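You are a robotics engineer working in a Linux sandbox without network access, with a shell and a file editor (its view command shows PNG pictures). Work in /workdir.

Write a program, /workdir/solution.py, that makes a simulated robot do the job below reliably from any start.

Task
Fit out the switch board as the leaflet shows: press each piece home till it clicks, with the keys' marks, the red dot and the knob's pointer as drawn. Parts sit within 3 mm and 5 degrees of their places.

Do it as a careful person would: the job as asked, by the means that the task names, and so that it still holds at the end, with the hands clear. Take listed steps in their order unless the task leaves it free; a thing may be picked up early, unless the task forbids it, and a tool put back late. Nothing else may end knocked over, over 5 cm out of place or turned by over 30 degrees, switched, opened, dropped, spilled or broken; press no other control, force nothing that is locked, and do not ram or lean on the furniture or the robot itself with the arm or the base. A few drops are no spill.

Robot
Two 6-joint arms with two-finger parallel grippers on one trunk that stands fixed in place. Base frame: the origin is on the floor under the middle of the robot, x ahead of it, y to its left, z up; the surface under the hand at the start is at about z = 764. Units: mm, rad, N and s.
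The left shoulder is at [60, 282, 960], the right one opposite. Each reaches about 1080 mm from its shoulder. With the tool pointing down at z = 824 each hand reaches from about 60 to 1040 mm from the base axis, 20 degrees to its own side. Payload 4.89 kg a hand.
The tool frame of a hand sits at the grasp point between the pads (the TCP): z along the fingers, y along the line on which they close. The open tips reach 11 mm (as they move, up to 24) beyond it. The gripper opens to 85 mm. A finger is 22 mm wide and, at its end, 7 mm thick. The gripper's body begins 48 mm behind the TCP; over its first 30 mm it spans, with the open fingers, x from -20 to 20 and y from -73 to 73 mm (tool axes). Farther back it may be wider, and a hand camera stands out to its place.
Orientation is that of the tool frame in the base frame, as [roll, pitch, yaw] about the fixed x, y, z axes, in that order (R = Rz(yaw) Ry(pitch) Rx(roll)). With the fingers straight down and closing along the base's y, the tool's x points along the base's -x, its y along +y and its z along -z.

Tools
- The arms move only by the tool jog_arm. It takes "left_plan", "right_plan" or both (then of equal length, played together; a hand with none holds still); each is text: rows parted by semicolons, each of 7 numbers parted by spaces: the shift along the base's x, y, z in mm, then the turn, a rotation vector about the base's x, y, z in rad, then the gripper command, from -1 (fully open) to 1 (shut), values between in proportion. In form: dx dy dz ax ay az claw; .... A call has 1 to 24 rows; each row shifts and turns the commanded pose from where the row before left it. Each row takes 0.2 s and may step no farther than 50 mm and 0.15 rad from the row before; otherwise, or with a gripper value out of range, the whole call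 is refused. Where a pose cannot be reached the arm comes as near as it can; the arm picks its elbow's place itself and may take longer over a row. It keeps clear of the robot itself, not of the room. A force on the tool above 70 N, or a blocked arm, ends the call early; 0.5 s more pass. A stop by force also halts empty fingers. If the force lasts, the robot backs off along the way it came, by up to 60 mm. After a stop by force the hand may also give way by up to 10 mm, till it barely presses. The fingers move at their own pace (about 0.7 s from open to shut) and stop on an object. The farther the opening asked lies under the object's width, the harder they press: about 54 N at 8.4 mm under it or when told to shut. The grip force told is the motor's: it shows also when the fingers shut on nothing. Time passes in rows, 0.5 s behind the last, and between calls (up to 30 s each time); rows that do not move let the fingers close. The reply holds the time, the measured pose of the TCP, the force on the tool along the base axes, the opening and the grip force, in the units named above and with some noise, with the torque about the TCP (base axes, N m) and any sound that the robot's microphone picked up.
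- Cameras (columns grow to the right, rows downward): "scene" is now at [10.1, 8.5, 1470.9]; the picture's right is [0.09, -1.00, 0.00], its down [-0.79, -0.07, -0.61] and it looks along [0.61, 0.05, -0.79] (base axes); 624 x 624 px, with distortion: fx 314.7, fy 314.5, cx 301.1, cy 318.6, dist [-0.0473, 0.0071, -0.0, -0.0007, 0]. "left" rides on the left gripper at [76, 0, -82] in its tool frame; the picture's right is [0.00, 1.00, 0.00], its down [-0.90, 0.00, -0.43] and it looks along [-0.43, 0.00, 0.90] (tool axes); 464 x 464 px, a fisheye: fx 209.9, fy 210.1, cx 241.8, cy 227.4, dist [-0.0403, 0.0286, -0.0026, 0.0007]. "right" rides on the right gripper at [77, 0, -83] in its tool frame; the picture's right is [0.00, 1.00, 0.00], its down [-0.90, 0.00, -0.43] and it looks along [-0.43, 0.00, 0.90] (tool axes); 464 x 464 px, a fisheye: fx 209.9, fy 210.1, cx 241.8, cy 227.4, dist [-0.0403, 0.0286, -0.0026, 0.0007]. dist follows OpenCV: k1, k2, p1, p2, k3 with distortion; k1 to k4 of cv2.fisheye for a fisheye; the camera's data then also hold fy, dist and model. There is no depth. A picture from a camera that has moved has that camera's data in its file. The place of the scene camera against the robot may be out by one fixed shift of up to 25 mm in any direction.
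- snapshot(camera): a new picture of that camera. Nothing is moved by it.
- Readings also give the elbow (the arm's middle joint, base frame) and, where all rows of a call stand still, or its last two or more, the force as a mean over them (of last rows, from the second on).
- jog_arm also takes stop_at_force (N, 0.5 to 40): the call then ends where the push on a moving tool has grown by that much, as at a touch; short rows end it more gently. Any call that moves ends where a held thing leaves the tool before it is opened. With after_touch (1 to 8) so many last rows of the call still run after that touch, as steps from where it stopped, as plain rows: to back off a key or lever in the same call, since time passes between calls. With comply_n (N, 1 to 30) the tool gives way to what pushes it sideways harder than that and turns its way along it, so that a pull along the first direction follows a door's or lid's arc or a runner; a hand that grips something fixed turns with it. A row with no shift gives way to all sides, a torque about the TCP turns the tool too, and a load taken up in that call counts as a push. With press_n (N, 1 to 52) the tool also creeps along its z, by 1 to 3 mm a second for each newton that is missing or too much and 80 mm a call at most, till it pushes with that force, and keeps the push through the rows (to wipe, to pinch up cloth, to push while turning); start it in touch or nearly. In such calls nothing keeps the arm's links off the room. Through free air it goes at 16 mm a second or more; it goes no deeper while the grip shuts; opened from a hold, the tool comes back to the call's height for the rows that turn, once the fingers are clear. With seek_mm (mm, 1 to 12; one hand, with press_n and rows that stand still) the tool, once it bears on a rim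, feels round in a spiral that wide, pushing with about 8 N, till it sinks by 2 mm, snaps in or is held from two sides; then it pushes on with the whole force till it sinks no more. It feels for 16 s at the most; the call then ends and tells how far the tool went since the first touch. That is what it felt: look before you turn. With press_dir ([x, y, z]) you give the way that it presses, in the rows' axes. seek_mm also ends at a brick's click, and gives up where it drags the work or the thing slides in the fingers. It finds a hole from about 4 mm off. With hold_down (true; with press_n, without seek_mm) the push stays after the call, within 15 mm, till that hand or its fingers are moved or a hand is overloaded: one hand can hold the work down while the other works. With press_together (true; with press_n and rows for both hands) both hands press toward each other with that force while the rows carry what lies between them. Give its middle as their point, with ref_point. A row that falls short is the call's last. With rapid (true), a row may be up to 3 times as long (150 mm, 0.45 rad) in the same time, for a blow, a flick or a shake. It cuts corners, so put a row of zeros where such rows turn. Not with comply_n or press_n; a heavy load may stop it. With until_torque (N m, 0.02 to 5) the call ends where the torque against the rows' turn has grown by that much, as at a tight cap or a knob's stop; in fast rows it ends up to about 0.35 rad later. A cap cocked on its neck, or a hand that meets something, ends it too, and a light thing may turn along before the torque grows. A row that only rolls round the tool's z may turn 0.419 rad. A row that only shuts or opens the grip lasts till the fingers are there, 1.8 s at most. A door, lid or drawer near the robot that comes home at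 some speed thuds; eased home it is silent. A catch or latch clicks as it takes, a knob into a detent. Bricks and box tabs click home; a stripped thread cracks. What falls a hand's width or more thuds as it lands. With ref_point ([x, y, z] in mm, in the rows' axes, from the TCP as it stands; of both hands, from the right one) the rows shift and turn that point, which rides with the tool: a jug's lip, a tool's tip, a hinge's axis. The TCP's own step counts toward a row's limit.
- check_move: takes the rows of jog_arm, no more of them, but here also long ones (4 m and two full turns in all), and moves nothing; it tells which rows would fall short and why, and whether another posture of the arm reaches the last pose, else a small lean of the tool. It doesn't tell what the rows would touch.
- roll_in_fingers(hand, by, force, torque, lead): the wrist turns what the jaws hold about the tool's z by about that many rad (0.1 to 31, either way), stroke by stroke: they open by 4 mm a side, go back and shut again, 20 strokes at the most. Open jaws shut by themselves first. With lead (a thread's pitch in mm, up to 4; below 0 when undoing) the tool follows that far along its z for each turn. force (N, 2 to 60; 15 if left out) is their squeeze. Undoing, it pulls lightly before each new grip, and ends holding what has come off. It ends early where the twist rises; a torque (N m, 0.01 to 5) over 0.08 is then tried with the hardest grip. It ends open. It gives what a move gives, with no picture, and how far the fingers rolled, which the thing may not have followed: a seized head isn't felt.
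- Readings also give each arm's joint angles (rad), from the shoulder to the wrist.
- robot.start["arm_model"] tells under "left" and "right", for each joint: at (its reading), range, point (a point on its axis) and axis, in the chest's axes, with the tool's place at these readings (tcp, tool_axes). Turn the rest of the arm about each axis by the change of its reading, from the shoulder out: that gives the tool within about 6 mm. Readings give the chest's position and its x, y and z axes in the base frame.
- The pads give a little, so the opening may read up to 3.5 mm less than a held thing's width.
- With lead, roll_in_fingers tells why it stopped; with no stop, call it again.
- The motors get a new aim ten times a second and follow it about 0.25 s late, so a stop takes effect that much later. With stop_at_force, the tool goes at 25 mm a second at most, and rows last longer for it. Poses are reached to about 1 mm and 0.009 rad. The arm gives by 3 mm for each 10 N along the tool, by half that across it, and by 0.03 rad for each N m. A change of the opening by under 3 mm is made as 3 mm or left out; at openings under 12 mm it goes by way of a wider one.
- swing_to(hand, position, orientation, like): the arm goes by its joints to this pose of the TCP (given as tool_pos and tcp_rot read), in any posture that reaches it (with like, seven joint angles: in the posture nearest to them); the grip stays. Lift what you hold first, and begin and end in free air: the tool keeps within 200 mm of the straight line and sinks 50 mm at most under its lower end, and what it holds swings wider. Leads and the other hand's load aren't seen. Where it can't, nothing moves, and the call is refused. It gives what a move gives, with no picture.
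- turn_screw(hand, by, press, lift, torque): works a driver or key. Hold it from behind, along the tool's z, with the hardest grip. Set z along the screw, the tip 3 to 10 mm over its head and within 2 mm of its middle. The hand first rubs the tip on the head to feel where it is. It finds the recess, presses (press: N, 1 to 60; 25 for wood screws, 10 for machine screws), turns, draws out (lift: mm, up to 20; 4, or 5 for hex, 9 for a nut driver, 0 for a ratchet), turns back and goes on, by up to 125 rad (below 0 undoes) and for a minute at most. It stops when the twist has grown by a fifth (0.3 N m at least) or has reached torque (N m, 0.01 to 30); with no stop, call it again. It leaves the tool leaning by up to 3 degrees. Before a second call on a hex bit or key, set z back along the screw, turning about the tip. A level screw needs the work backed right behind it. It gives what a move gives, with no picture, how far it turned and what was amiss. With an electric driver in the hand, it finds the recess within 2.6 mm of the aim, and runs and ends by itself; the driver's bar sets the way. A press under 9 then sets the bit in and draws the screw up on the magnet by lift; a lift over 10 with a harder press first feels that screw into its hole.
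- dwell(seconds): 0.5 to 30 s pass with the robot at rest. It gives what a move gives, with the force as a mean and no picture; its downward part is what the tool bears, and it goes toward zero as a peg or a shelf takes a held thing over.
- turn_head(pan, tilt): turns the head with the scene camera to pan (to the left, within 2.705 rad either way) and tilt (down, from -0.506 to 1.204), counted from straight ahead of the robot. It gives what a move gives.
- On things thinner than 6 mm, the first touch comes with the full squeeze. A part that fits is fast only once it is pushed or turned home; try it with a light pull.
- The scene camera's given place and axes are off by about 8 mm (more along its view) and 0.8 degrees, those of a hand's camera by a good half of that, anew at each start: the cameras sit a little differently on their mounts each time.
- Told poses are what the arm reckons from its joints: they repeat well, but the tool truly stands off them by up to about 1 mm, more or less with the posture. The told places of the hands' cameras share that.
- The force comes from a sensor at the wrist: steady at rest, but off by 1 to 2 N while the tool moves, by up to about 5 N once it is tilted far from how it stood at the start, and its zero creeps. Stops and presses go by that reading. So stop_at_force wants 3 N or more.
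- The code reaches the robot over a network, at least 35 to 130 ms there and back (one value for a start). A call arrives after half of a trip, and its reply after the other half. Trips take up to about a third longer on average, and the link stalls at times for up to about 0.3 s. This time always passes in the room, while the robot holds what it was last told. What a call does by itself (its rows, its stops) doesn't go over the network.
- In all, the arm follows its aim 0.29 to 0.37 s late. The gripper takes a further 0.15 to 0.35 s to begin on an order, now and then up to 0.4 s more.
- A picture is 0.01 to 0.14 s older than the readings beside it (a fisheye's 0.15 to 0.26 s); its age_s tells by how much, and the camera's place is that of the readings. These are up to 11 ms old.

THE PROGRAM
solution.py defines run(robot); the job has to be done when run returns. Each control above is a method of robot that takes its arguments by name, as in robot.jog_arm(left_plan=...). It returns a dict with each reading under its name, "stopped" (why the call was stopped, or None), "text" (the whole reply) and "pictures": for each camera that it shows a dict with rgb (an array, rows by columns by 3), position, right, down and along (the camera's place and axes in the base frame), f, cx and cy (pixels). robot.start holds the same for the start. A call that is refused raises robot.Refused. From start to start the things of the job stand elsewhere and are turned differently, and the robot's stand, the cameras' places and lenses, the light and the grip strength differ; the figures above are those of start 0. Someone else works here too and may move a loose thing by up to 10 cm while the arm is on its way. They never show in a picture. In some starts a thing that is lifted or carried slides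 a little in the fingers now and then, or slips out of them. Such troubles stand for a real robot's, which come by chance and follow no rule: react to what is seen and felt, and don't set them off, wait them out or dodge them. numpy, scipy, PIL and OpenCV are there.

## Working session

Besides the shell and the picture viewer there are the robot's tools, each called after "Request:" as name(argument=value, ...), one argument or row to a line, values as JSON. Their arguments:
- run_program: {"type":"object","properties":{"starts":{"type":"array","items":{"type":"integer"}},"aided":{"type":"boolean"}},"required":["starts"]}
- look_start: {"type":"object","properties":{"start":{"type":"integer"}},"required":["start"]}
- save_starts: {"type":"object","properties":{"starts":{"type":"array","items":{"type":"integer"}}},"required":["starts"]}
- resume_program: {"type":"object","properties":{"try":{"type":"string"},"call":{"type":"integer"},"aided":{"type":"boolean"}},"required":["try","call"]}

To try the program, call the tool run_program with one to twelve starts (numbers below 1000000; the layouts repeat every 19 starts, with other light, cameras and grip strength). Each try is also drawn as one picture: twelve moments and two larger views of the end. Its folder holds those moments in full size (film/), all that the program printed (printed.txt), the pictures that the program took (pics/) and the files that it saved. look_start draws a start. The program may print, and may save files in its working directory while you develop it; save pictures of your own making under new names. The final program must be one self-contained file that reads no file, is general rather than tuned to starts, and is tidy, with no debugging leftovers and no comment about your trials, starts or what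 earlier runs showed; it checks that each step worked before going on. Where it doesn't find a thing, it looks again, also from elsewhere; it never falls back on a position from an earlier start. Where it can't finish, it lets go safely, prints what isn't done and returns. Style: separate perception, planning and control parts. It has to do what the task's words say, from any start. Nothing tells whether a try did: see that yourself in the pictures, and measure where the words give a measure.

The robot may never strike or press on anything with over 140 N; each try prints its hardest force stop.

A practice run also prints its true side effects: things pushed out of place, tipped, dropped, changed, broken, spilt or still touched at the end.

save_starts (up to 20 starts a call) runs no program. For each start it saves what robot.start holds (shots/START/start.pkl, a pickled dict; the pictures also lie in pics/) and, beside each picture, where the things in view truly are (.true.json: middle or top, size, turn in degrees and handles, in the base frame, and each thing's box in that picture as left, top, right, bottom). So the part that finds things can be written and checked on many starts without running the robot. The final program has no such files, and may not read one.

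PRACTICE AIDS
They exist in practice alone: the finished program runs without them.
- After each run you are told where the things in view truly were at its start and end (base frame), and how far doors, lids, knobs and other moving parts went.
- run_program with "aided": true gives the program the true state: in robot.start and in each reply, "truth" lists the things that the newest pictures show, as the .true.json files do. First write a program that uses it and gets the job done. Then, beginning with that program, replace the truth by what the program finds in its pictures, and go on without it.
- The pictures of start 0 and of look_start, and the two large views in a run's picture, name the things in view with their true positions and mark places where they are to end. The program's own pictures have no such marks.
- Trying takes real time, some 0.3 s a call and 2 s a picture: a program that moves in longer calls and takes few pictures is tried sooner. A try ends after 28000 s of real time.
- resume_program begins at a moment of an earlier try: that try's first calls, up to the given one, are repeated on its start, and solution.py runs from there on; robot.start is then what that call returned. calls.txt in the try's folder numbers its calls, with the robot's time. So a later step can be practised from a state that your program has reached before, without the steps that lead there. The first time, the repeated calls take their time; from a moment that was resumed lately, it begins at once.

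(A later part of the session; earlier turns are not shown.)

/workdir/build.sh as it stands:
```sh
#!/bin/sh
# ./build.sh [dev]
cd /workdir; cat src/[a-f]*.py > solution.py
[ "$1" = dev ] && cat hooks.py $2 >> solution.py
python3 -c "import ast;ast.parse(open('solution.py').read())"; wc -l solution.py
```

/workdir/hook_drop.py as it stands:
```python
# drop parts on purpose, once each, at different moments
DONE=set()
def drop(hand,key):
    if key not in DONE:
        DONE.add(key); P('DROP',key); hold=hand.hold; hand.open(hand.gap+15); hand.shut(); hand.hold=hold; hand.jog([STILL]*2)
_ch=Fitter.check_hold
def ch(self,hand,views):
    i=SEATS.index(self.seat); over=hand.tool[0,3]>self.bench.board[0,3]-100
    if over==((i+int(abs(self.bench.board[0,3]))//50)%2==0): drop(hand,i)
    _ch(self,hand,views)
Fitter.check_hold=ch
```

```bash
cd /workdir && sed -n 20,45p runs/015_start63/trace.txt | cut -c1-220; cat hooks.py; cat sumry.py; ./build.sh dev hook_drop.py
```

```text
        piano switch [846.9 133.2 783. ] tilt88 yaw-129 m1526 f1.26 s0.76 l0.02 k0.00 ERR[-0.1  0.2 -1. ] t-2 y0 (2.2s)
[ 103 #65] ATTEMPT piano switch
[ 103 #65] DRAG piano switch [827.4 270.2 784.1] tilt90 yaw-119 m1859 f1.69 s0.72 l0.00 k0.00 ERR[-0.6  0.2  0.1] t0 y0 (array([[ -0. ,  -1. ,   0.1, 829.2],
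       [ -1. ,   0. ,  -0. , 268.3],
       [  0. ,  -0.1,  -1. , 819.6],
       [  0. ,   0. ,   0. ,   1. ]]), array([-40.,   0.,   0.]))
[ 119 #69] feel left touch=False off [-1.4  0.6  0.4] F[-0.3 -0.9  0.3] (0.0s)
[ 121 #70] feel left touch=True off [-0.4  0.5  8.2] F[-0.5 -0.8  1.4] (0.0s)
[ 124 #71] dragged [(array([789.5, 268.1, 810.2]), array([-0.4, -0.5,  0. ])), (array([ 430.1, -440.6,  999.9]), array([ 0.3, -0.2,  0.3]))]
[ 124 #71] SETBACK there is no room to grip it [827.4 270.2 784.1]
[ 134 #76] track_board [ 0.4 -0.3 -0.1] 0.00 s0.94 n512 (0.0s)
[ 143 #84] find_parts :
        piano switch [827.5 268.8 783.7] tilt80 yaw-119 m2050 f1.60 s0.77 l0.00 k0.06 ERR[-0.5  0.8 -0.3] t0 y0
        piano switch [846.6 133.5 784. ] tilt90 yaw-129 m1599 f1.47 s0.65 l0.01 k0.00 ERR[-0.4  0.5 -0. ] t0 y0 (2.2s)
[ 143 #84] ATTEMPT piano switch
[ 143 #84] pick piano switch [827.5 268.8 783.7] L cost2.10 w44/58 firm0.85 skew0.00 lean1.40 toollean0.00 at[835.4 264.4 796.9] (0.3s)
[ 143 #84] pick piano switch [808.4 -65.4 783.8] R cost2.97 w30/44 firm0.53 skew0.00 lean1.57 toollean0.00 at[817.  -61.9 800.2] (1.6s)
[ 143 #84] pick piano switch [846.6 133.5 784. ] L cost2.03 w44/58 firm0.96 skew0.00 lean1.57 toollean0.00 at[850.1 130.7 797.3] (0.2s)
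[ 143 #84] pick piano switch [517.4 251.  780.7] L cost2.15 w44/58 firm0.85 skew0.00 lean1.75 toollean0.16 at[508.3 252.8 794.1] (0.3s)
[ 152 #88] find_parts :
        piano switch [847.4 133.2 783.7] tilt85 yaw-129 m1939 f1.64 s0.80 l0.01 k0.00 ERR[ 0.4  0.2 -0.3] t-5 y0 (0.6s)
[ 152 #88] pick piano switch [847.4 133.2 783.7] L cost2.03 w44/58 firm0.97 skew0.00 lean1.49 toollean0.01 at[850.8 130.3 797.7] (0.2s)
[ 160 #91] feel left touch=False off [ 0.7 -0.5  0.3] F[-0.1 -0.5  0.4] (0.0s)
[ 160 #92] refine [ 0.1  0.  -0.3] [-0.1  0.4 -0.1] ERR[ 0.4  0.2 -0.6] t-4 y0 (0.1s)
[ 162 #93] feel left touch=False off [ 0.2 -0.  -0. ] F[-0.6  0.4  0.7] (0.0s)
[ 166 #94] feel left touch=False off [ 0.5 -0.1 -0.9] F[-0.8 -0.3  1.5] (0.0s)


# ---- development hooks (not part of the final file) ----
import pickle, time, traceback
np.set_printoptions(suppress=True, precision=1, linewidth=200)
LOG = dict(views=[], calls=[]); OUT = open('trace.txt', 'w'); STATE = dict(truth=[], n=0)
def P(*a): print('[%4.0f #%d]' % (STATE['rig'].readings['t'], STATE['n']), *a, file=OUT, flush=True)
def deg(a, b): return np.degrees(offset_between(a, b)[3:])
def TR(kind, where):
    c = apply(where, kind.shape.centre); T = [t for t in STATE['truth'] if t['name'] == kind.name and 'centre' in t]
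    if not T: return ''
    t = min(T, key=lambda t: np.linalg.norm(t['centre'] - c)); d = c - t['centre']; tilt = np.degrees(angle_between(where[:3, 2], Z)) - t['tilt']
    yaw = (np.degrees(yaw_of(where)) - 90 - t['yaw'] + 180) % 360 - 180
    if kind.symmetry != 1: yaw = (yaw + 90) % 180 - 90 if kind.symmetry else 0
    if t['tilt'] > 20: yaw = 0
    return f" ERR{d} t{tilt:.0f} y{yaw:.0f}" + (' !!!' if np.linalg.norm(d) > 3 or abs(tilt) > 5 or abs(yaw) > 5 else '')
def S(s): return 'None' if s is None else f"{s.kind.name} {s.centre} tilt{np.degrees(angle_between(s.where[:3,2],Z)):.0f} yaw{np.degrees(yaw_of(s.where)):.0f} m{s.merit:.0f} f{s.fill:.2f} s{s.support:.2f} l{s.leak:.2f} k{s.marked:.2f}" + TR(s.kind, s.where)
def M(m): return 'None' if m is None else f"cost{m.cost:.2f} w{m.hold.width:.0f}/{m.opening:.0f} firm{m.hold.firmness:.2f} skew{m.hold.skew:.2f} lean{m.hold.lean:.2f} toollean{angle_between(m.tool[:3,2],-Z):.2f} at{m.tool[:3,3]}"
def pack(x):
    if isinstance(x, View): LOG['views'][x.tag]['pose'] = x.pose.copy(); return ('view', x.tag)
    if isinstance(x, Kind): return ('kind', x.name)
    if isinstance(x, Shape): return ('shape', next((k.name for k in KINDS if k.shape is x), 'FIXTURE' if x is FIXTURE else 'BOX'))
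    if isinstance(x, Sighting): return ('sighting', x.kind.name, x.where.copy())
    if isinstance(x, Bench): return ('bench', x.board.copy(), x.leaflet.copy(), pack(x.loose), [SEATS.index(s) for s in x.filled])
    if isinstance(x, (list, tuple)): return [pack(y) for y in x]
    return x
def spy(name, show):
    f = globals()[name]
    def g(*a):
        args = pack(a); t = time.process_time(); r = f(*a); LOG['calls'].append((name, STATE['n'], args, pack(r), STATE['truth']))
        line = show(r, *a)
        if line: P(name, line, '(%.1fs)' % (time.process_time() - t))
        return r
    globals()[name] = g
spy('find_parts', lambda r, *a: ':' + ''.join('\n        ' + S(s) for s in r))
spy('find_held', lambda r, k, e, tool, v, o: f"{S(r)} slid {(r.centre - apply(e, k.shape.centre)) @ tool[:3,:3]} {deg(e, r.where) @ tool[:3,:3]}")
spy('find_seated', lambda r, k, h, *a: S(r) + ('' if r is None else f' off {r.where[:3,3]-h[:3,3]}'))
spy('still_there', lambda r, *a: '' if r else 'False')
spy('refine', lambda r, s, *a: f'{r[:3,3]-s.where[:3,3]} {deg(s.where, r)}' + TR(s.kind, r))
spy('track_board', lambda r, v, b, o: 'None' if r is None else f'{r[:3,3]-b[:3,3]} {np.degrees(yaw_of(r)):.2f} s%.2f n%d' % edge_support(COVER, r, [v], o))
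spy('calibrate', lambda r, *a: r and f'{r[0][:3,3]} {r[1][:3,3]} {np.degrees(yaw_of(r[1])):.2f} e{r[2]:.2f}')
_lookout = lookout
def lookout(bench, arm, body, tools, gap):
    r = _lookout(bench, arm, body, tools, gap); P('lookout', None if r is None else apply(r, CAMERA_IN_TOOL) - body[1][:3, 3]); return r
def method(cls, name, show):
    f = getattr(cls, name)
    def g(self, *a, **k):
        t = time.process_time(); r = f(self, *a, **k); line = show(self, r, *a, **k)
        if line: P(name, line, '(%.1fs)' % (time.process_time() - t))
        return r
    setattr(cls, name, g)
def called(self, r, *a, **k):
    STATE['n'] += 1; heard = [l for l in self.readings['text'].splitlines() if l.startswith('heard')]
    if heard or (r and 'as was asked' not in r): return f'{heard} {r}'
def _picture(self, camera):
    reply = self.robot.snapshot(camera=camera); STATE['n'] += 1; now = self.readings['t']
    new = [t for t in reply.get('truth', []) if t['name'] in [k.name for k in KINDS] + ['switch board'] and 'centre' in t]
    new = [{k: t[k] for k in ('name', 'centre', 'tilt', 'yaw')} for t in new]
    STATE['truth'] = new + [t for t in STATE['truth'] if t['name'] not in [n['name'] for n in new] or t['name'] == 'piano switch' and all(np.linalg.norm(np.subtract(t['centre'], n['centre'])) > 20 for n in new)][:14]
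    return reply['pictures'][camera]
Rig.picture = _picture
def looked(self, r):
    r.tag = len(LOG['views']); LOG['views'].append(dict(call=STATE['n'], side=self.side, mount=self.mount, hands=[(h.gap, h.tool) for h in (self, self.other)], bench=pack(STATE['scout'].bench)))
def FO(s): return np.array(s.rig.readings[f'{s.side}_contact_force'])
method(Rig, 'call', called); method(Hand, 'look', looked)
method(Hand, 'feel', lambda s, r, goal, *a: f'{s.side} touch={r} off {s.tool[:3,3]-goal[:3,3]} F{FO(s)}')
method(Hand, 'press', lambda s, r, f, **k: f'{f} {k} {s.tool[:3,3]} F{FO(s)} gap{s.gap}')
method(Hand, 'shut', lambda s, r: s.gap > 5 and f'{s.side} gap {s.gap} F{FO(s)}')
method(Planner, 'pick', lambda s, r, x, *a: f"{x.kind.name} {x.centre} {r and 'LR'[s.arms.index(r.arm)]} {M(r)}")
method(Fitter, 'line_up', lambda s, r, *a: None if r is None else f'home {r[:3,3]} lean {np.degrees(angle_between(r[:3,2],-Z)):.1f}')
method(Fitter, 'hand_over', lambda s, r, *a: f'to {r.side}')
method(Fitter, 'lay_down', lambda s, r, *a: f'at {r}')
method(Fitter, 'push_in', lambda s, r, *a: 'PUSHED')
method(Fitter, 'fill', lambda s, r: f'======== {s.kind.name} {r}')
_move = Hand.move
def move(self, goal, *a, **k):
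    try: _move(self, goal, *a, **k)
    except Setback:
        P('MOVE FAILED', self.side, self.tool[:3, 3], '->', goal[:3, 3], 'z', (goal[:3, 2] * 100).round(), 'x', (goal[:3, 0] * 100).round(), deg(self.tool, goal), self.arm.joints_for(goal, 0), self.rig.readings['text'][-300:].replace('\n', ' | ')); raise
Hand.move = move
_sb = Setback.__init__
def _init(self, m, spot=None): _sb(self, m, spot); P('SETBACK', m, spot)
Setback.__init__ = _init
_si = Scout.__init__
def _sinit(self, rig): _si(self, rig); STATE.update(rig=rig, scout=self); LOG['start'] = {k: v for k, v in rig.robot.start.items() if k != 'pictures'}
Scout.__init__ = _sinit
_fi = Fitter.attempt
def _attempt(self):
    STATE['attempts'] = STATE.get('attempts', 0) + 1
    if STATE['attempts'] > 45: raise RuntimeError('too many attempts')
    P('ATTEMPT', self.kind.name); _fi(self)
Fitter.attempt = _attempt
_run = run
def run(robot):
    try: _run(robot)
    except Exception: P(traceback.format_exc()); raise
    finally: pickle.dump(LOG, open('log.pkl', 'wb')); P('cpu', time.process_time())
import sys,glob,re
for d in sorted(glob.glob(f'/workdir/runs/{sys.argv[1]}*')):
    try: L=open(d+'/trace.txt').read().splitlines()
    except: print(d,'no trace'); continue
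    ok=sum('========' in l and ' None' in l for l in L); att=sum('ATTEMPT' in l for l in L)
    print(d.split('/')[-1],f'ok {ok} attempts {att}',L[-1][:40],'| !!!',sum('!!!' in l for l in L),'| handovers',sum('hand_over' in l for l in L))
    for l in L:
        if re.search('SETBACK|MOVE FAILED|PUSHED|Error|lay_down',l) or ('========' in l and ' None' not in l) or ('call [' in l and 'snap' not in l and 'click' not in l): print('      ',l[:150])
2484 solution.py
```

```bash
cd /workdir && for n in 76 239 307 412 455; do sed -n "$n,$((n+13))p" runs/015_start63/trace.txt | cut -c1-200; echo; done
```

```text
[ 254 #141] DRAG piano switch [827.7 268.8 783.7] tilt81 yaw-119 m2063 f1.61 s0.81 l0.00 k0.00 ERR[-0.3  0.8 -0.3] t1 y0 (array([[ -0. ,  -1. ,   0.1, 828.6],
       [ -1. ,   0. ,  -0. , 268. ],
       [  0. ,  -0.1,  -1. , 820.1],
       [  0. ,   0. ,   0. ,   1. ]]), array([-40.,   0.,   0.]))
[ 269 #145] feel left touch=False off [ 1.8  0.7 -0.4] F[-0.6 -0.1  0.3] (0.0s)
[ 271 #146] feel left touch=True off [1.4 0.6 9. ] F[-0.1 -0.8  1.7] (0.0s)
[ 274 #147] dragged [(array([789.6, 269.1, 811. ]), array([-0.1, -0.6,  0. ])), (array([ 430.1, -438.9, 1000.4]), array([-0.6,  0.1,  0.8]))]
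[ 274 #147] SETBACK there is no room to grip it [827.7 268.8 783.7]
[ 284 #152] track_board [-0.  -0.2 -0.1] 0.24 s0.94 n467 (0.0s)
[ 293 #160] find_parts :
        piano switch [829.8 267.9 783.3] tilt77 yaw-117 m1747 f1.51 s0.68 l0.00 k0.00 ERR[-0.2  0.9 -0.7] t-3 y0 (1.3s)
[ 293 #160] ATTEMPT piano switch
[ 293 #160] pick piano switch [808.4 -65.4 783.8] R cost2.97 w30/44 firm0.53 skew0.00 lean1.57 toollean0.00 at[817.  -61.9 800.2] (1.6s)
[ 293 #160] pick piano switch [829.8 267.9 783.3] L cost2.70 w44/58 firm0.98 skew0.00 lean1.34 toollean0.01 at[833.8 265.9 796.9] (0.8s)

[ 704 #370] DRAG pilot lamp [587.9 210.8 790. ] tilt0 yaw-2 m596 f1.29 s0.70 l0.01 k0.00 ERR[-0.1  0.8 -0. ] t0 y0 (array([[ -0. ,  -1. ,   0.1, 585.6],
       [ -1. ,   0. ,  -0. , 210.8],
       [  0. ,  -0.1,  -1. , 831. ],
       [  0. ,   0. ,   0. ,   1. ]]), array([-40.,   0.,   0.]))
[ 718 #374] feel left touch=False off [ 0.4 -0.2  0.2] F[-0.6 -0.4  0.4] (0.0s)
[ 721 #375] feel left touch=True off [0.6 0.  8.9] F[0.  0.  1.1] (0.0s)
[ 724 #376] dragged [(array([546.6, 210.8, 820.8]), array([-0.1, -0.3,  0.8])), (array([ 430.6, -440. ,  999.9]), array([ 0.2, -0.5,  0. ]))]
[ 724 #376] SETBACK there is no room to grip it [587.9 210.8 790. ]
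[ 734 #381] track_board [0.2 0.  0.2] 0.18 s0.96 n317 (0.0s)
[ 743 #389] find_parts :
        china fuse [468.4  77.5 775.2] tilt90 yaw-120 m847 f0.67 s0.70 l0.03 k0.37 ERR[-0.6  0.5  0.2] t-0 y0
        pilot lamp [579.5 210.1 788.2] tilt51 yaw-175 m685 f1.19 s0.69 l0.01 k0.00 ERR[-0.5  1.1 -0.8] t-1 y0 (1.6s)
[ 743 #389] ATTEMPT pilot lamp
[ 743 #389] pick pilot lamp [579.5 210.1 788.2] L cost5.28 w25/39 firm0.29 skew0.00 lean0.89 toollean0.00 at[579.5 210.1 805.6] (0.8s)

[ 911 #476] DRAG china fuse [468.3  77.4 775. ] tilt90 yaw59 m1628 f1.32 s0.76 l0.04 k0.13 ERR[-0.7  0.4  0. ] t0 y0 (array([[ -0. ,  -1. ,   0.1, 466.2],
       [ -1. ,   0. ,  -0. ,  77.6],
       [  0. ,  -0.1,  -1. , 809.4],
       [  0. ,   0. ,   0. ,   1. ]]), array([-40.,   0.,   0.]))
[ 927 #481] feel left touch=False off [0.3 1.1 0.4] F[-0.2 -0.2  0.8] (0.0s)
[ 929 #482] feel left touch=True off [-0.1  0.   8.6] F[-0.6 -0.1  1.2] (0.0s)
[ 932 #483] dragged [(array([426.9,  77.8, 810. ]), array([2.3, 1.5, 6.6])), (array([ 429.9, -439. ,  999.8]), array([ 0.3,  0.1, -0.4]))]
[ 932 #483] SETBACK there is no room to grip it [468.3  77.4 775. ]
[ 943 #488] track_board [-0.  -0.1 -0.3] 0.17 s0.93 n297 (0.0s)
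[ 951 #496] find_parts :
        china fuse [430.8  76.5 774.7] tilt90 yaw-122 m1448 f1.29 s0.66 l0.01 k0.06 ERR[-0.2  0.5 -0.3] t-0 y0 (1.5s)
[ 951 #496] ATTEMPT china fuse
[ 951 #496] pick china fuse [430.8  76.5 774.7] L cost1.96 w44/58 firm0.60 skew0.00 lean1.57 toollean0.00 at[430.8  76.5 788.5] (0.4s)
[ 957 #500] find_parts :

[1190 #617] DRAG fan knob [ 678.7 -240.4  780.7] tilt4 yaw172 m747 f1.25 s0.68 l0.01 k0.23 ERR[-0.3  0.6 -0.3] t4 y0 (array([[  -0. ,   -1. ,    0.1,  674.7],
       [  -1. ,    0. ,   -0. , -240.4],
       [   0. ,   -0.1,   -1. ,  813. ],
       [   0. ,    0. ,    0. ,    1. ]]), array([-40.,   0.,   0.]))
[1206 #621] feel left touch=False off [ 1.2 -0.3  0.1] F[ 0.1 -0.1  1.1] (0.0s)
[1208 #622] feel left touch=True off [ 0.5 -0.1  8.7] F[ 0.3 -0.2  1.5] (0.0s)
[1212 #623] dragged [(array([ 635.4, -240.2,  809. ]), array([0.2, 0.8, 0.6])), (array([ 430.4, -440. ,  999. ]), array([0.1, 0.8, 0.1]))]
[1212 #623] SETBACK there is no room to grip it [ 678.7 -240.4  780.7]
[1223 #628] track_board [-0.1  0.2 -0.2] 0.12 s0.95 n184 (0.0s)
[1236 #637] find_parts :
        night lamp [ 820.6 -233.1  783.6] tilt84 yaw-82 m1425 f1.39 s0.62 l0.01 k0.00 ERR[-0.4 -0.1 -0.4] t-4 y0
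        fan knob [ 668.  -242.3  780.9] tilt0 yaw167 m938 f1.49 s0.69 l0.00 k0.29 ERR[-1.  -0.3 -0.1] t0 y-0 (1.0s)
[1236 #637] ATTEMPT fan knob
[1236 #637] pick fan knob [ 668.  -242.3  780.9] R cost2.25 w25/39 firm0.31 skew0.00 lean0.00 toollean0.00 at[ 668.  -242.3  804.7] (0.6s)

[1316 #680] DRAG night lamp [ 821.  -232.3  783.9] tilt90 yaw-14 m1677 f1.63 s0.63 l0.00 k0.00 ERR[-0.  -0.3 -0.1] t2 y0 (array([[  -0. ,   -1. ,    0.1,  820.4],
       [  -1. ,    0. ,   -0. , -235.2],
       [   0. ,   -0.1,   -1. ,  819.8],
       [   0. ,    0. ,    0. ,    1. ]]), array([-40.,   0.,   0.]))
[1331 #684] feel right touch=False off [0.9 0.2 0.3] F[-0.1 -0.7  0.6] (0.0s)
[1333 #685] feel right touch=True off [0.2 0.4 9.5] F[0.2 0.4 0.4] (0.0s)
[1336 #686] dragged [(array([429.7, 441.2, 999.8]), array([-0.9,  0.7,  0.9])), (array([ 780.7, -235.5,  820. ]), array([ 0.1,  0.6, -0.7]))]
[1336 #686] SETBACK there is no room to grip it [ 821.  -232.3  783.9]
[1345 #690] track_board [-0.1  0.  -0.4] 0.14 s0.96 n184 (0.0s)
[1360 #700] find_parts :
        night lamp [ 829.  -226.9  785.1] tilt90 yaw-150 m1417 f1.47 s0.58 l0.02 k0.00 ERR[0.  0.1 1.1] t2 y0 (0.3s)
[1360 #700] ATTEMPT night lamp
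[1360 #700] pick night lamp [ 829.  -226.9  785.1] R cost2.46 w34/48 firm0.98 skew0.00 lean1.57 toollean0.00 at[ 828.  -221.   800.8] (1.5s)
[1367 #704] find_parts :
```

Request:
run_program(
  starts=[64,67,72],
  aided=true,
)

```text
start 64: the program ran to its end; ended at 3702 s after 2262 calls; force stops 0; side effects: none; picture: runs/016_start64/film.png
truly, at the start (base frame, mm): piano switch middle [779.0, 269.0, 784.0], turned 8.0 degrees; piano switch middle [798.0, 165.0, 784.0], turned 6.0 degrees; piano switch middle [786.0, 91.0, 784.0], turned 155.0 degrees; piano switch middle [623.0, 265.0, 789.0], turned 90.0 degrees; bell push middle [623.0, 210.0, 789.0], turned -90.0 degrees; china fuse middle [469.0, 11.0, 780.0], turned 180.0 degrees; pilot lamp middle [424.0, 190.0, 777.0], turned 39.0 degrees; fan regulator middle [816.0, -253.0, 790.0], turned -111.0 degrees; two-pin socket middle [505.0, -289.0, 788.0], turned 24.0 degrees; fan knob middle [469.0, -187.0, 778.0], turned -70.0 degrees; night lamp middle [559.0, -220.0, 784.0], turned -83.0 degrees; switch board middle [643.0, -30.0, 792.0], turned -90.0 degrees; switch parts board middle [643.0, -30.0, 776.0], turned -90.0 degrees; blue cloth middle [800.0, 445.0, 776.0], its own corners [[755.0, 493.0, 767.0], [751.0, 484.0, 773.0], [735.0, 474.0, 773.0], [753.0, 492.0, 785.0]], 29% lying open
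truly, at the end (base frame, mm): piano switch middle [676.0, -72.0, 819.0], turned -91.0 degrees; piano switch middle [677.0, -32.0, 817.0], turned -91.0 degrees; piano switch middle [677.0, 8.0, 816.0], turned -91.0 degrees; piano switch middle [678.0, 48.0, 815.0], turned -90.0 degrees; bell push middle [676.0, -112.0, 820.0], turned -91.0 degrees; china fuse middle [606.0, 57.0, 816.0], turned 89.0 degrees; pilot lamp middle [605.0, 17.0, 817.0], turned -152.0 degrees; fan regulator middle [604.0, -37.0, 820.0], turned -90.0 degrees; two-pin socket middle [604.0, -107.0, 820.0], turned 89.0 degrees; fan knob middle [605.0, -37.0, 837.0], turned -91.0 degrees; night lamp middle [604.0, -106.0, 851.0], turned -91.0 degrees; right tool box catch middle [638.0, -677.0, 896.0], turned to 0.0 degrees (shut 0.0, open 100.0); rubber mallet middle [660.0, -500.0, 793.0], turned 6.0 degrees; clear screwdriver middle [583.0, 753.0, 770.0], turned -87.0 degrees; yellow t-shirt middle [362.0, -800.0, 786.0], its own corners (two of the hem, then the upper outer ends) [[311.0, -823.0, 767.0], [366.0, -794.0, 766.0], [394.0, -862.0, 765.0], [318.0, -685.0, 765.0]], the middle of its top edge [407.0, -765.0, 766.0], 22% lying open; blue cloth middle [800.0, 445.0, 776.0], its own corners [[755.0, 493.0, 767.0], [751.0, 484.0, 773.0], [735.0, 474.0, 773.0], [753.0, 492.0, 785.0]], 29% lying open
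truly, parts that move: right tool box catch turns from 0 (shut) to 100 (open) degrees: 0 at the start, 0 to 0 on the way, 0 at the end; spray bottle trigger turns from 0 (shut) to 20 (open) degrees: -0 at the start, -0 to -0 on the way, -0 at the end; left tool box catch turns from 0 (shut) to 100 (open) degrees: 0 at the start, 0 to 0 on the way, 0 at the end; tool box lid turns from 0 (shut) to 105 (open) degrees: -0 at the start, -0 to -0 on the way, -0 at the end
Not done: the night lamp at (-36, -76) on the plate, as it is not to be seen.

start 67: the program ran to its end; ended at 3464 s after 1895 calls; force stops 0; side effects: none; picture: runs/016_start67/film.png
truly, at the start (base frame, mm): piano switch middle [872.0, 313.0, 784.0], turned -2.0 degrees; piano switch middle [818.0, 260.0, 789.0], turned 90.0 degrees; piano switch middle [856.0, 45.0, 784.0], turned 163.0 degrees; piano switch middle [723.0, 315.0, 789.0], turned 90.0 degrees; bell push middle [723.0, 260.0, 789.0], turned -90.0 degrees; china fuse middle [602.0, 6.0, 783.0], turned 127.0 degrees; pilot lamp middle [601.0, 298.0, 784.0], turned 127.0 degrees; fan regulator middle [852.0, -283.0, 791.0], turned 154.0 degrees; two-pin socket middle [648.0, -272.0, 788.0], turned 153.0 degrees; fan knob middle [592.0, -113.0, 781.0], turned -150.0 degrees; night lamp middle [653.0, -158.0, 784.0], turned 145.0 degrees; rubber mallet middle [760.0, -450.0, 793.0], turned 6.0 degrees; right tool box catch middle [738.0, -627.0, 896.0], turned to 0.0 degrees (shut 0.0, open 100.0); blue cloth middle [900.0, 495.0, 776.0], its own corners [[855.0, 543.0, 767.0], [851.0, 534.0, 773.0], [835.0, 524.0, 773.0], [853.0, 542.0, 785.0]], 29% lying open; switch board middle [743.0, 20.0, 792.0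], turned -90.0 degrees; switch parts board middle [743.0, 20.0, 776.0], turned -90.0 degrees
truly, at the end (base frame, mm): piano switch middle [779.0, 20.0, 813.0], turned -90.0 degrees; piano switch middle [780.0, 100.0, 813.0], turned -90.0 degrees; piano switch middle [779.0, -20.0, 813.0], turned -90.0 degrees; piano switch middle [780.0, 60.0, 813.0], turned -90.0 degrees; bell push middle [779.0, -60.0, 813.0], turned -90.0 degrees; china fuse middle [708.0, 102.0, 822.0], turned 90.0 degrees; pilot lamp middle [708.0, 68.0, 814.0], turned 46.0 degrees; fan regulator middle [707.0, 14.0, 815.0], turned -90.0 degrees; two-pin socket middle [707.0, -56.0, 813.0], turned 90.0 degrees; fan knob middle [707.0, 14.0, 832.0], turned -88.0 degrees; night lamp middle [707.0, -56.0, 844.0], turned 90.0 degrees; right tool box catch middle [738.0, -627.0, 896.0], turned to 0.0 degrees (shut 0.0, open 100.0); yellow t-shirt middle [462.0, -750.0, 786.0], its own corners (two of the hem, then the upper outer ends) [[411.0, -773.0, 767.0], [466.0, -744.0, 766.0], [494.0, -812.0, 765.0], [418.0, -635.0, 765.0]], the middle of its top edge [507.0, -715.0, 766.0], 22% lying open
truly, parts that move: right tool box catch turns from 0 (shut) to 100 (open) degrees: 0 at the start, 0 to 0 on the way, 0 at the end; spray bottle trigger turns from 0 (shut) to 20 (open) degrees: -0 at the start, -0 to -0 on the way, -0 at the end; left tool box catch turns from 0 (shut) to 100 (open) degrees: 0 at the start, 0 to 0 on the way, 0 at the end; tool box lid turns from 0 (shut) to 105 (open) degrees: -0 at the start, -0 to -0 on the way, -0 at the end
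Not done: the china fuse at (-36, 88) on the plate, as there is no room to grip it.

start 72: the program ran to its end; ended at 2044 s after 1014 calls; force stops 0; side effects: none; picture: runs/016_start72/film.png
truly, at the start (base frame, mm): piano switch middle [843.0, 243.0, 784.0], turned -173.0 degrees; piano switch middle [837.0, 90.0, 784.0], turned 38.0 degrees; piano switch middle [740.0, -191.0, 784.0], turned -128.0 degrees; piano switch middle [513.0, 201.0, 780.0], turned 180.0 degrees; bell push middle [673.0, 210.0, 789.0], turned -90.0 degrees; china fuse middle [540.0, 107.0, 783.0], turned -85.0 degrees; pilot lamp middle [504.0, 258.0, 776.0], turned -155.0 degrees; fan regulator middle [532.0, -170.0, 791.0], turned 122.0 degrees; two-pin socket middle [830.0, -261.0, 788.0], turned -67.0 degrees; fan knob middle [580.0, -87.0, 781.0], turned 117.0 degrees; night lamp middle [807.0, -329.0, 784.0], turned -35.0 degrees; switch board middle [693.0, -30.0, 792.0], turned -90.0 degrees; switch parts board middle [693.0, -30.0, 776.0], turned -90.0 degrees; blue cloth middle [850.0, 445.0, 776.0], its own corners [[805.0, 493.0, 767.0], [801.0, 484.0, 773.0], [785.0, 474.0, 773.0], [803.0, 492.0, 785.0]], 29% lying open; switch leaflet middle [985.0, 16.0, 897.0], turned -93.0 degrees
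truly, at the end (base frame, mm): piano switch middle [731.0, 9.0, 813.0], turned -90.0 degrees; piano switch middle [731.0, 49.0, 813.0], turned -90.0 degrees; piano switch middle [731.0, -31.0, 813.0], turned -90.0 degrees; piano switch middle [731.0, -71.0, 813.0], turned -90.0 degrees; bell push middle [731.0, -111.0, 813.0], turned -90.0 degrees; china fuse middle [659.0, 57.0, 815.0], turned 90.0 degrees; pilot lamp middle [659.0, 17.0, 814.0], turned 38.0 degrees; fan regulator middle [659.0, -37.0, 815.0], turned -90.0 degrees; two-pin socket middle [659.0, -107.0, 813.0], turned -90.0 degrees; fan knob middle [659.0, -37.0, 832.0], turned -91.0 degrees; night lamp middle [660.0, -108.0, 844.0], turned -90.0 degrees; right tool box catch middle [688.0, -677.0, 896.0], turned to 0.0 degrees (shut 0.0, open 100.0); yellow t-shirt middle [412.0, -800.0, 786.0], its own corners (two of the hem, then the upper outer ends) [[361.0, -823.0, 767.0], [416.0, -794.0, 766.0], [444.0, -862.0, 765.0], [368.0, -685.0, 765.0]], the middle of its top edge [457.0, -765.0, 766.0], 22% lying open; clear screwdriver middle [633.0, 753.0, 770.0], turned -87.0 degrees; rubber mallet middle [710.0, -500.0, 793.0], turned 6.0 degrees
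truly, parts that move: right tool box catch turns from 0 (shut) to 100 (open) degrees: 0 at the start, 0 to 0 on the way, 0 at the end; spray bottle trigger turns from 0 (shut) to 20 (open) degrees: -0 at the start, -0 to -0 on the way, -0 at the end; left tool box catch turns from 0 (shut) to 100 (open) degrees: 0 at the start, 0 to 0 on the way, 0 at the end
```

```bash
cd /workdir && python3 sumry.py 016 | cut -c1-170
```

```text
016_start64 ok 10 attempts 40 [3702 #2262] cpu 480.962583197 | !!! 10 | handovers 8
       [ 138 #77] SETBACK the part slipped out of the fingers [679.2  51.8 891. ]
       [ 218 #113] SETBACK the other hand cannot take it None
       [ 235 #119] lay_down at [363.7  29.9 778.2] (0.1s)
       [ 379 #198] SETBACK the part slipped out of the fingers [402.9   9.9 860.4]
       [ 558 #291] SETBACK the part slipped out of the fingers [677.7 -29.8 892.3]
       [ 689 #361] push_in PUSHED (0.1s)
       [ 793 #418] SETBACK the part slipped out of the fingers [401.2 -32.5 861. ]
       [ 960 #503] SETBACK the part slipped out of the fingers [ 677.6 -108.9  891.9]
       [1029 #538] push_in PUSHED (0.1s)
       [1084 #567] call ['heard: thud'] None (0.0s)
       [1087 #569] SETBACK the part slipped out of the fingers [401.3  11.5 860.1]
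       [1269 #662] SETBACK the part slipped out of the fingers [605.3  57.5 903. ]
       [1396 #747] SETBACK it is not to be seen None
       [1496 #813] SETBACK it is not to be seen None
       [1563 #846] SETBACK it is not where it was [594.3  81.2 825.1]
       [1619 #874] SETBACK it has moved [596.8  85.8 802.9]
       [1669 #899] SETBACK it is not where it was [595.7  81.3 824. ]
       [1717 #922] SETBACK it is not where it was [595.8  83.4 821.5]
       [1841 #1005] SETBACK it is not to be seen None
       [1852 #1006] fill ======== china fuse it is not to be seen (118.6s)
       [1945 #1055] SETBACK the part slipped out of the fingers [605.2 -36.1 892.8]
       [2012 #1089] push_in PUSHED (0.1s)
       [2156 #1164] SETBACK something was in the left hand's way [ 605.7 -106.6  899.6]
       [2158 #1165] call [] stopped in row 8 (left hand): the held thing left the tool; the commanded pose is now the measured one (0.0s)
       [2160 #1166] SETBACK the part slipped out of the fingers [ 605.8 -105.8  901.8]
       [2160 #1166] MOVE FAILED right [ 437.2 -432.9  997.3] -> [ 430. -440. 1000.] z [   0.    0. -100.] x [-100.    0.    0.] [-0.9  0.7 -0.1] [-0.4 -0.3  
       [2216 #1199] push_in PUSHED (0.1s)
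       [2316 #1272] SETBACK it is not to be seen None
       [2406 #1338] SETBACK it is not to be seen None
       [2497 #1404] SETBACK it is not to be seen None
       [2587 #1470] SETBACK it is not to be seen None
       [2677 #1536] SETBACK it is not to be seen None
       [2768 #1602] SETBACK it is not to be seen None
       [2859 #1668] SETBACK it is not to be seen None
       [2865 #1669] fill ======== night lamp it is not to be seen (100.8s)
       [3036 #1777] SETBACK it is not to be seen None
       [3126 #1843] SETBACK it is not to be seen None
       [3215 #1909] SETBACK it is not to be seen None
       [3304 #1975] SETBACK it is not to be seen None
       [3393 #2041] SETBACK it is not to be seen None
       [3492 #2111] SETBACK it is not where it was [ 607.1 -108.4  851.2]
       [3610 #2195] SETBACK it is not to be seen None
       [3698 #2261] SETBACK it is not to be seen None
       [3702 #2262] fill ======== night lamp it is not to be seen (100.3s)
016_start67 ok 10 attempts 38 [3464 #1895] cpu 448.213910317 | !!! 8 | handovers 7
       [ 142 #77] SETBACK the part slipped out of the fingers [778.9  98.6 891.5]
       [ 214 #110] SETBACK the other hand cannot take it None
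       [ 232 #116] lay_down at [517.9  78.5 775.6] (0.1s)
       [ 358 #181] SETBACK the part slipped out of the fingers [503.2  27.7 861.2]
       [ 548 #274] SETBACK the part slipped out of the fingers [778.5  19.4 892.7]
       [ 606 #305] push_in PUSHED (0.1s)
       [ 666 #336] SETBACK the part slipped out of the fingers [504.6  13.3 874.9]
       [ 719 #360] SETBACK it has moved [562.3 -75.3 779.2]
       [ 895 #444] SETBACK the part slipped out of the fingers [779.4 -61.7 894.1]
       [ 970 #480] SETBACK the other hand cannot take it None
       [ 989 #486] lay_down at [518.2 -41.1 776.7] (0.1s)
       [1150 #566] SETBACK the part slipped out of the fingers [502.   33.2 863.1]
       [1341 #663] SETBACK the part slipped out of the fingers [705.  108.3 899.3]
       [1474 #748] SETBACK it is not to be seen None
       [1580 #814] SETBACK it is not to be seen None
       [1684 #880] SETBACK it is not to be seen None
       [1787 #946] SETBACK it is not to be seen None
       [1890 #1012] SETBACK it is not to be seen None
       [1994 #1078] SETBACK it is not to be seen None
       [2099 #1144] SETBACK it is not to be seen None
       [2113 #1145] fill ======== china fuse it is not to be seen (176.0s)
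       [2215 #1196] SETBACK the part slipped out of the fingers [707.9  14.2 892.5]
       [2334 #1260] push_in PUSHED (0.1s)
       [2491 #1337] SETBACK something was in the left hand's way [708.  -57.5 894.8]
       [2495 #1339] call [] stopped in row 3 (left hand): the held thing left the tool; the commanded pose is now the measured one (0.0s)
       [2497 #1340] SETBACK the part slipped out of the fingers [708.1 -56.6 901.4]
       [2497 #1340] MOVE FAILED left [708.1 -56.6 901.4] -> [708.2 -56.4 900.6] z [   0.    1. -100.] x [ -1. 100.   0.] [-0.1  0.1 -0.1] [ 0.5  0.8  1.   1.
       [2497 #1340] lay_down at [708.1 -56.6 901.4] (0.0s)
       [2557 #1377] push_in PUSHED (0.1s)
       [2666 #1453] SETBACK it is not where it was [708.1 -55.6 851.1]
       [2788 #1537] SETBACK it is not to be seen None
       [2891 #1607] SETBACK it is not where it was [707.3 -57.  852. ]
       [2948 #1639] push_in PUSHED (0.1s)
       [3070 #1721] SETBACK there is no room to grip it None
       [3080 #1726] SETBACK there is no room to grip it [697.   99.5 807.1]
       [3143 #1753] SETBACK there is no room to grip it [697.   99.5 807.1]
       [3206 #1781] SETBACK there is no room to grip it [697.   99.5 807.1]
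       [3270 #1809] SETBACK there is no room to grip it [697.   99.5 807.1]
       [3334 #1837] SETBACK there is no room to grip it [697.   99.5 807.1]
       [3396 #1865] SETBACK there is no room to grip it [697.   99.5 807.1]
       [3460 #1893] SETBACK there is no room to grip it [697.   99.5 807.1]
       [3464 #1895] fill ======== china fuse there is no room to grip it (35.1s)
016_start72 ok 11 attempts 19 [2044 #1014] cpu 192.078933878 | !!! 6 | handovers 8
       [ 139 #78] SETBACK the part slipped out of the fingers [456.2  -6.5 874.9]
       [ 337 #172] SETBACK the part slipped out of the fingers [728.6   9.5 892.2]
       [ 408 #206] SETBACK the other hand cannot take it None
       [ 424 #212] lay_down at [469.4 -91.4 776.7] (0.0s)
       [ 585 #293] SETBACK the part slipped out of the fingers [453.8 -36.9 865.5]
       [ 787 #387] SETBACK the part slipped out of the fingers [730.4 -71.  892.3]
       [ 921 #457] push_in PUSHED (0.1s)
       [ 961 #478] push_in PUSHED (0.1s)
       [1000 #499] push_in PUSHED (0.1s)
       [1012 #503] SETBACK it does not click home [729.3 -70.2 812.6]
       [1080 #539] push_in PUSHED (0.1s)
       [1121 #560] push_in PUSHED (0.1s)
       [1268 #634] SETBACK the part slipped out of the fingers [656.7  17.6 897.2]
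       [1329 #665] push_in PUSHED (0.1s)
       [1398 #697] SETBACK the part slipped out of the fingers [457.8  -0.9 873.9]
       [1572 #784] SETBACK the part slipped out of the fingers [ 647.8 -106.9  892.7]
       [1792 #888] SETBACK the part slipped out of the fingers [660.1 -38.4 881.4]
       [1852 #921] push_in PUSHED (0.1s)
       [1918 #953] SETBACK the part slipped out of the fingers [457.7 -17.2 886.2]
```

View /workdir/runs/016_start64/film.png

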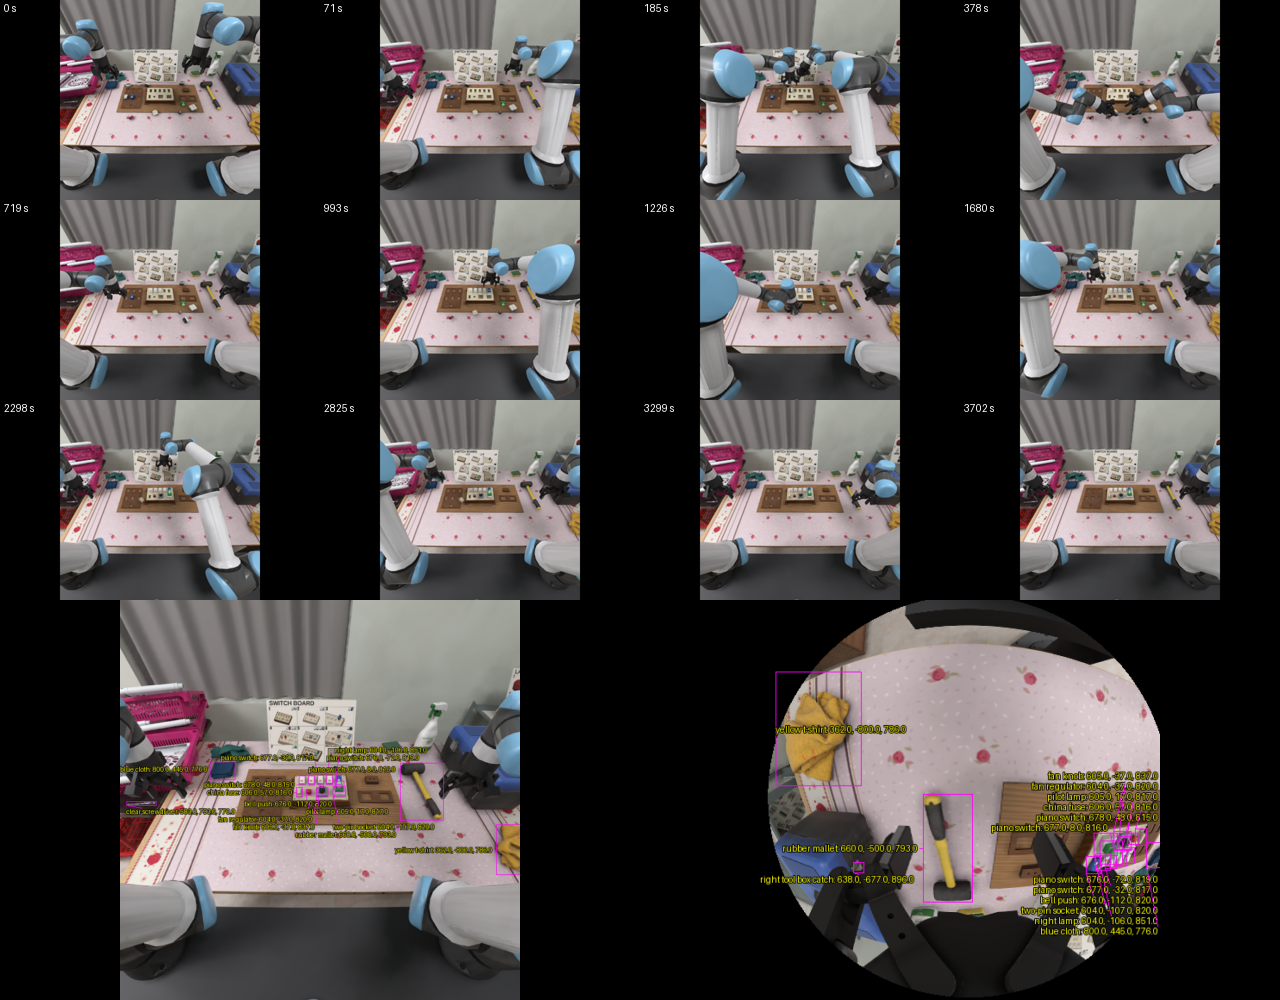

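```bash
cd /workdir && grep -n "" runs/016_start64/trace.txt | awk -F'#' '{print}' | sed -n '/\[2102\|\[21[0-9][0-9] /,/\[2316/p' | cut -c1-210 | head -90
```

```text
599:[2101 #1135] feel right touch=False off [0.2 0.4 0.1] F[ 0.2 -1.  -1.1] (0.0s)
600:[2101 #1136] refine [ 0.1  0.2 -1.2] [-0.9  2.5  0.5] ERR[-0.2  0.2  1.1] t-1 y0 (0.1s)
601:[2103 #1137] feel right touch=False off [-0.4 -0.5 -0.2] F[ 0.3 -1.  -1.5] (0.0s)
602:[2107 #1138] feel right touch=False off [ 0.   0.  -0.2] F[ 0.3 -0.5 -0.9] (0.0s)
603:[2109 #1139] shut right gap 33.9 F[ 0.5 -0.8 -0.8] (0.0s)
604:[2120 #1144] feel right touch=False off [ 0.3 -0.2 -0.7] F[ 0.  -2.7 -0.4] (0.0s)
605:[2126 #1148] find_held night lamp [401.2 -11.6 868.9] tilt46 yaw108 m949 f1.29 s0.59 l0.00 k0.00 ERR[0.2 0.4 0.9] t0 y0 slid [ 0.9 -0.3  0.3] [-1.1 -1.1 -0.5] (0.2s)
606:[2130 #1149] feel left touch=False off [-0. -0. -0.] F[-1.3  0.6  5.6] (0.0s)
607:[2133 #1150] feel left touch=False off [ 0.1  0.5 -0.3] F[-1.1  0.8  5.8] (0.0s)
608:[2134 #1151] shut left gap 25.2 F[-1.5  0.9  6.8] (0.0s)
609:[2138 #1153] hand_over to left (1.0s)
610:[2145 #1156] lookout [  -0.  -140.5   91.2]
611:[2150 #1160] track_board [ 0.  -0.7  0.3] -0.12 s0.94 n194 (0.1s)
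612:[2150 #1160] track_board [ 0.2  0.8 -0.6] 0.07 s0.95 n159 (0.1s)
613:[2150 #1160] DROP 10
614:[2153 #1162] shut left gap 21.6 F[ 0.2 -0.8  3.3] (0.0s)
615:[2154 #1163] find_held night lamp [ 605.  -106.4  889. ] tilt2 yaw-180 m982 f1.35 s0.59 l0.00 k0.00 ERR[-0.  -0.4  1. ] t2 y0 slid [-0.4 -0.1  0.1] [-0.6 -2.3  0.1] (0.2s)
616:[2154 #1163] line_up home [ 605.3 -106.9  856.3] lean 2.3 (1.0s)
617:[2156 #1164] feel left touch=True off [ 0.4  0.3 22.3] F[ 0.5 -0.1  2.6] (0.0s)
618:[2156 #1164] SETBACK something was in the left hand's way [ 605.7 -106.6  899.6]
619:[2158 #1165] call [] stopped in row 8 (left hand): the held thing left the tool; the commanded pose is now the measured one (0.0s)
620:[2160 #1166] SETBACK the part slipped out of the fingers [ 605.8 -105.8  901.8]
621:[2160 #1166] MOVE FAILED right [ 437.2 -432.9  997.3] -> [ 430. -440. 1000.] z [   0.    0. -100.] x [-100.    0.    0.] [-0.9  0.7 -0.1] [-0.4 -0.3  2.2  1.9  1.6 -0.4] .13, 0.07, -0.01] | right_finger_gap
622:[2167 #1170] track_board [ 0.2  0.4 -0.4] -0.06 s0.92 n219 (0.0s)
623:[2182 #1180] find_parts : (0.2s)
624:[2185 #1181] lookout [ 41.8 115.  117.6]
625:[2192 #1184] feel left touch=False off [ 0.1 -0.4  0.4] F[-0.2  1.   3.2] (0.0s)
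626:[2192 #1186] track_board [-0.6  0.3  0.3] -0.02 s0.94 n173 (0.1s)
627:[2192 #1186] track_board [ 0.9  0.  -0.1] -0.10 s0.94 n127 (0.1s)
628:[2192 #1186] find_seated night lamp [ 605.1 -106.   850.1] tilt0 yaw-0 m610 f1.21 s0.49 l0.00 k0.00 ERR[-0.9  0.   1.1] t-1 y-0 off [0.2 0.2 5.8] (0.1s)
629:[2201 #1190] shut right gap 26.1 F[ 0.  -0.7 -1.9] (0.0s)
630:[2205 #1192] feel right touch=True off [ 0.1  0.1 11.5] F[ 0.3 -0.4 -7.1] (0.0s)
631:[2206 #1193] press 24 {'comply_n': 3} [ 605.8 -106.   892.7] F[-2.8 -2.5 18. ] gap26.1 (0.0s)
632:[2208 #1194] press 33 {'comply_n': 3} [ 606.  -105.6  892.1] F[-3.  -3.6 26.4] gap25.5 (0.0s)
633:[2210 #1195] press 42 {'comply_n': 3} [ 606.  -105.6  891.1] F[-2.2 -1.6 34.7] gap25.5 (0.0s)
634:[2211 #1196] call ['heard: snap'] None (0.0s)
635:[2211 #1196] press 52 {'comply_n': 3} [ 605.  -104.9  886.6] F[-4.9 -0.2 44.9] gap25.5 (0.0s)
636:[2213 #1197] press 12 {} [ 604.7 -105.   886.6] F[4.7 0.8 6. ] gap25.5 (0.0s)
637:[2215 #1198] press 2 {} [ 603.  -105.6  886.8] F[ 1.5  1.6 -3.1] gap25.5 (0.0s)
638:[2216 #1199] push_in PUSHED (0.1s)
639:[2220 #1202] lookout [ 41.8 115.  117.6]
640:[2226 #1204] feel left touch=False off [ 0.2 -0.2 -0.3] F[0.2 0.7 2.9] (0.0s)
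641:[2226 #1206] track_board [-0.4 -2.3  1.3] -0.20 s0.71 n176 (0.1s)
642:[2226 #1206] track_board [-1.2  0.7  0.3] -1.48 s0.55 n136 (0.3s)
643:[2226 #1206] find_seated None (0.1s)
644:[2226 #1206] ATTEMPT night lamp
645:[2264 #1234] find_parts :
646:        china fuse [589.1 125.8 788.3] tilt112 yaw160 m2306 f1.82 s0.67 l0.03 k0.28 ERR[ 0.1 -0.2  0.3] t-1 y0 (1.3s)
647:[2316 #1272] find_parts :
```

```bash
cd /workdir && grep -n "track_board" runs/016_start64/trace.txt | cut -c1-120 | awk 'NR%3==0' | head -90
```

```text
34:[ 151 #82] track_board [ 0.5 -0.1  0.3] -0.02 s0.88 n521 (0.0s)
63:[ 240 #123] track_board [-0.2  0.2  0.1] -0.09 s0.93 n516 (0.0s)
98:[ 332 #173] track_board [-0.1 -0.1  0. ] 0.12 s0.95 n488 (0.0s)
139:[ 465 #243] track_board [-0.1  0.1 -0.2] 0.13 s0.93 n406 (0.0s)
150:[ 482 #253] track_board [ 0.1 -0.2 -0.2] -0.02 s0.93 n451 (0.0s)
174:[ 570 #296] track_board [ 0.3 -0.4  0. ] 0.03 s0.91 n441 (0.0s)
193:[ 639 #332] track_board [-0.9 -0.3 -0.2] 0.03 s0.94 n307 (0.0s)
206:[ 657 #342] track_board [0.1 0.1 0.2] -0.04 s0.95 n378 (0.1s)
223:[ 701 #367] track_board [-0.2  0.5  0.2] 0.08 s0.95 n388 (0.0s)
273:[ 894 #467] track_board [-0.4  0.5 -0.3] 0.10 s0.95 n352 (0.0s)
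286:[ 915 #479] track_board [-0.2  0.1  0.2] -0.03 s0.96 n311 (0.0s)
304:[ 972 #508] track_board [0.5 0.2 0.2] -0.10 s0.87 n371 (0.0s)
326:[1041 #544] track_board [ 0.2  0.1 -0.2] 0.03 s0.95 n321 (0.1s)
366:[1182 #617] track_board [-0.3  0.1  0.1] -0.10 s0.96 n254 (0.1s)
377:[1200 #627] track_board [-0.1  0.4 -0.2] 0.02 s0.96 n275 (0.1s)
401:[1281 #667] track_board [ 0.2 -0.4  0.3] -0.08 s0.88 n306 (0.0s)
420:[1413 #750] track_board [0.2 0.  0.4] -0.10 s0.91 n306 (0.0s)
449:[1595 #864] track_board [-1.3  0.3 -0.1] 0.07 s0.95 n226 (0.1s)
465:[1652 #893] track_board [-0.9  0.2 -0.1] -0.02 s0.95 n233 (0.1s)
477:[1700 #916] track_board [-0.2 -0.1 -0.1] -0.02 s0.96 n226 (0.1s)
488:[1748 #939] track_board [-0.5 -0.   0.1] -0.19 s0.90 n248 (0.1s)
516:[1883 #1024] track_board [0.4 0.2 0.1] -0.12 s0.89 n278 (0.1s)
540:[1940 #1052] track_board [-0.2  0.4  0. ] 0.04 s0.94 n192 (0.1s)
550:[1989 #1077] track_board [-0.5  0.4 -0. ] -0.04 s0.94 n170 (0.1s)
564:[2028 #1096] track_board [-0.  -0.3 -0.1] -0.06 s0.96 n116 (0.1s)
590:[2081 #1126] track_board [ 0.   0.  -0.1] -0.00 s0.97 n165 (0.1s)
612:[2150 #1160] track_board [ 0.2  0.8 -0.6] 0.07 s0.95 n159 (0.1s)
627:[2192 #1186] track_board [ 0.9  0.  -0.1] -0.10 s0.94 n127 (0.1s)
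650:[2325 #1275] track_board [-0.3 -0.2  0.8] -0.96 s0.59 n219 (0.3s)
671:[2596 #1473] track_board [ 0.2 -0.5  0.3] -0.89 s0.71 n219 (0.0s)
710:[2926 #1700] track_board [0.1 2.2 0.1] -0.19 s0.72 n136 (0.1s)
722:[2946 #1711] track_board [ 0.3  3.9 -0.1] -1.11 s0.60 n202 (0.2s)
739:[3223 #1912] track_board [-0.3  0.5 -0.2] -0.93 s0.78 n184 (0.0s)
757:[3498 #2114] track_board [ 0.1 -0.1 -0.2] -0.95 s0.76 n184 (0.0s)
768:[3618 #2198] track_board [ 0.5 -1.6 -0.2] -0.91 s0.73 n184 (0.0s)
```

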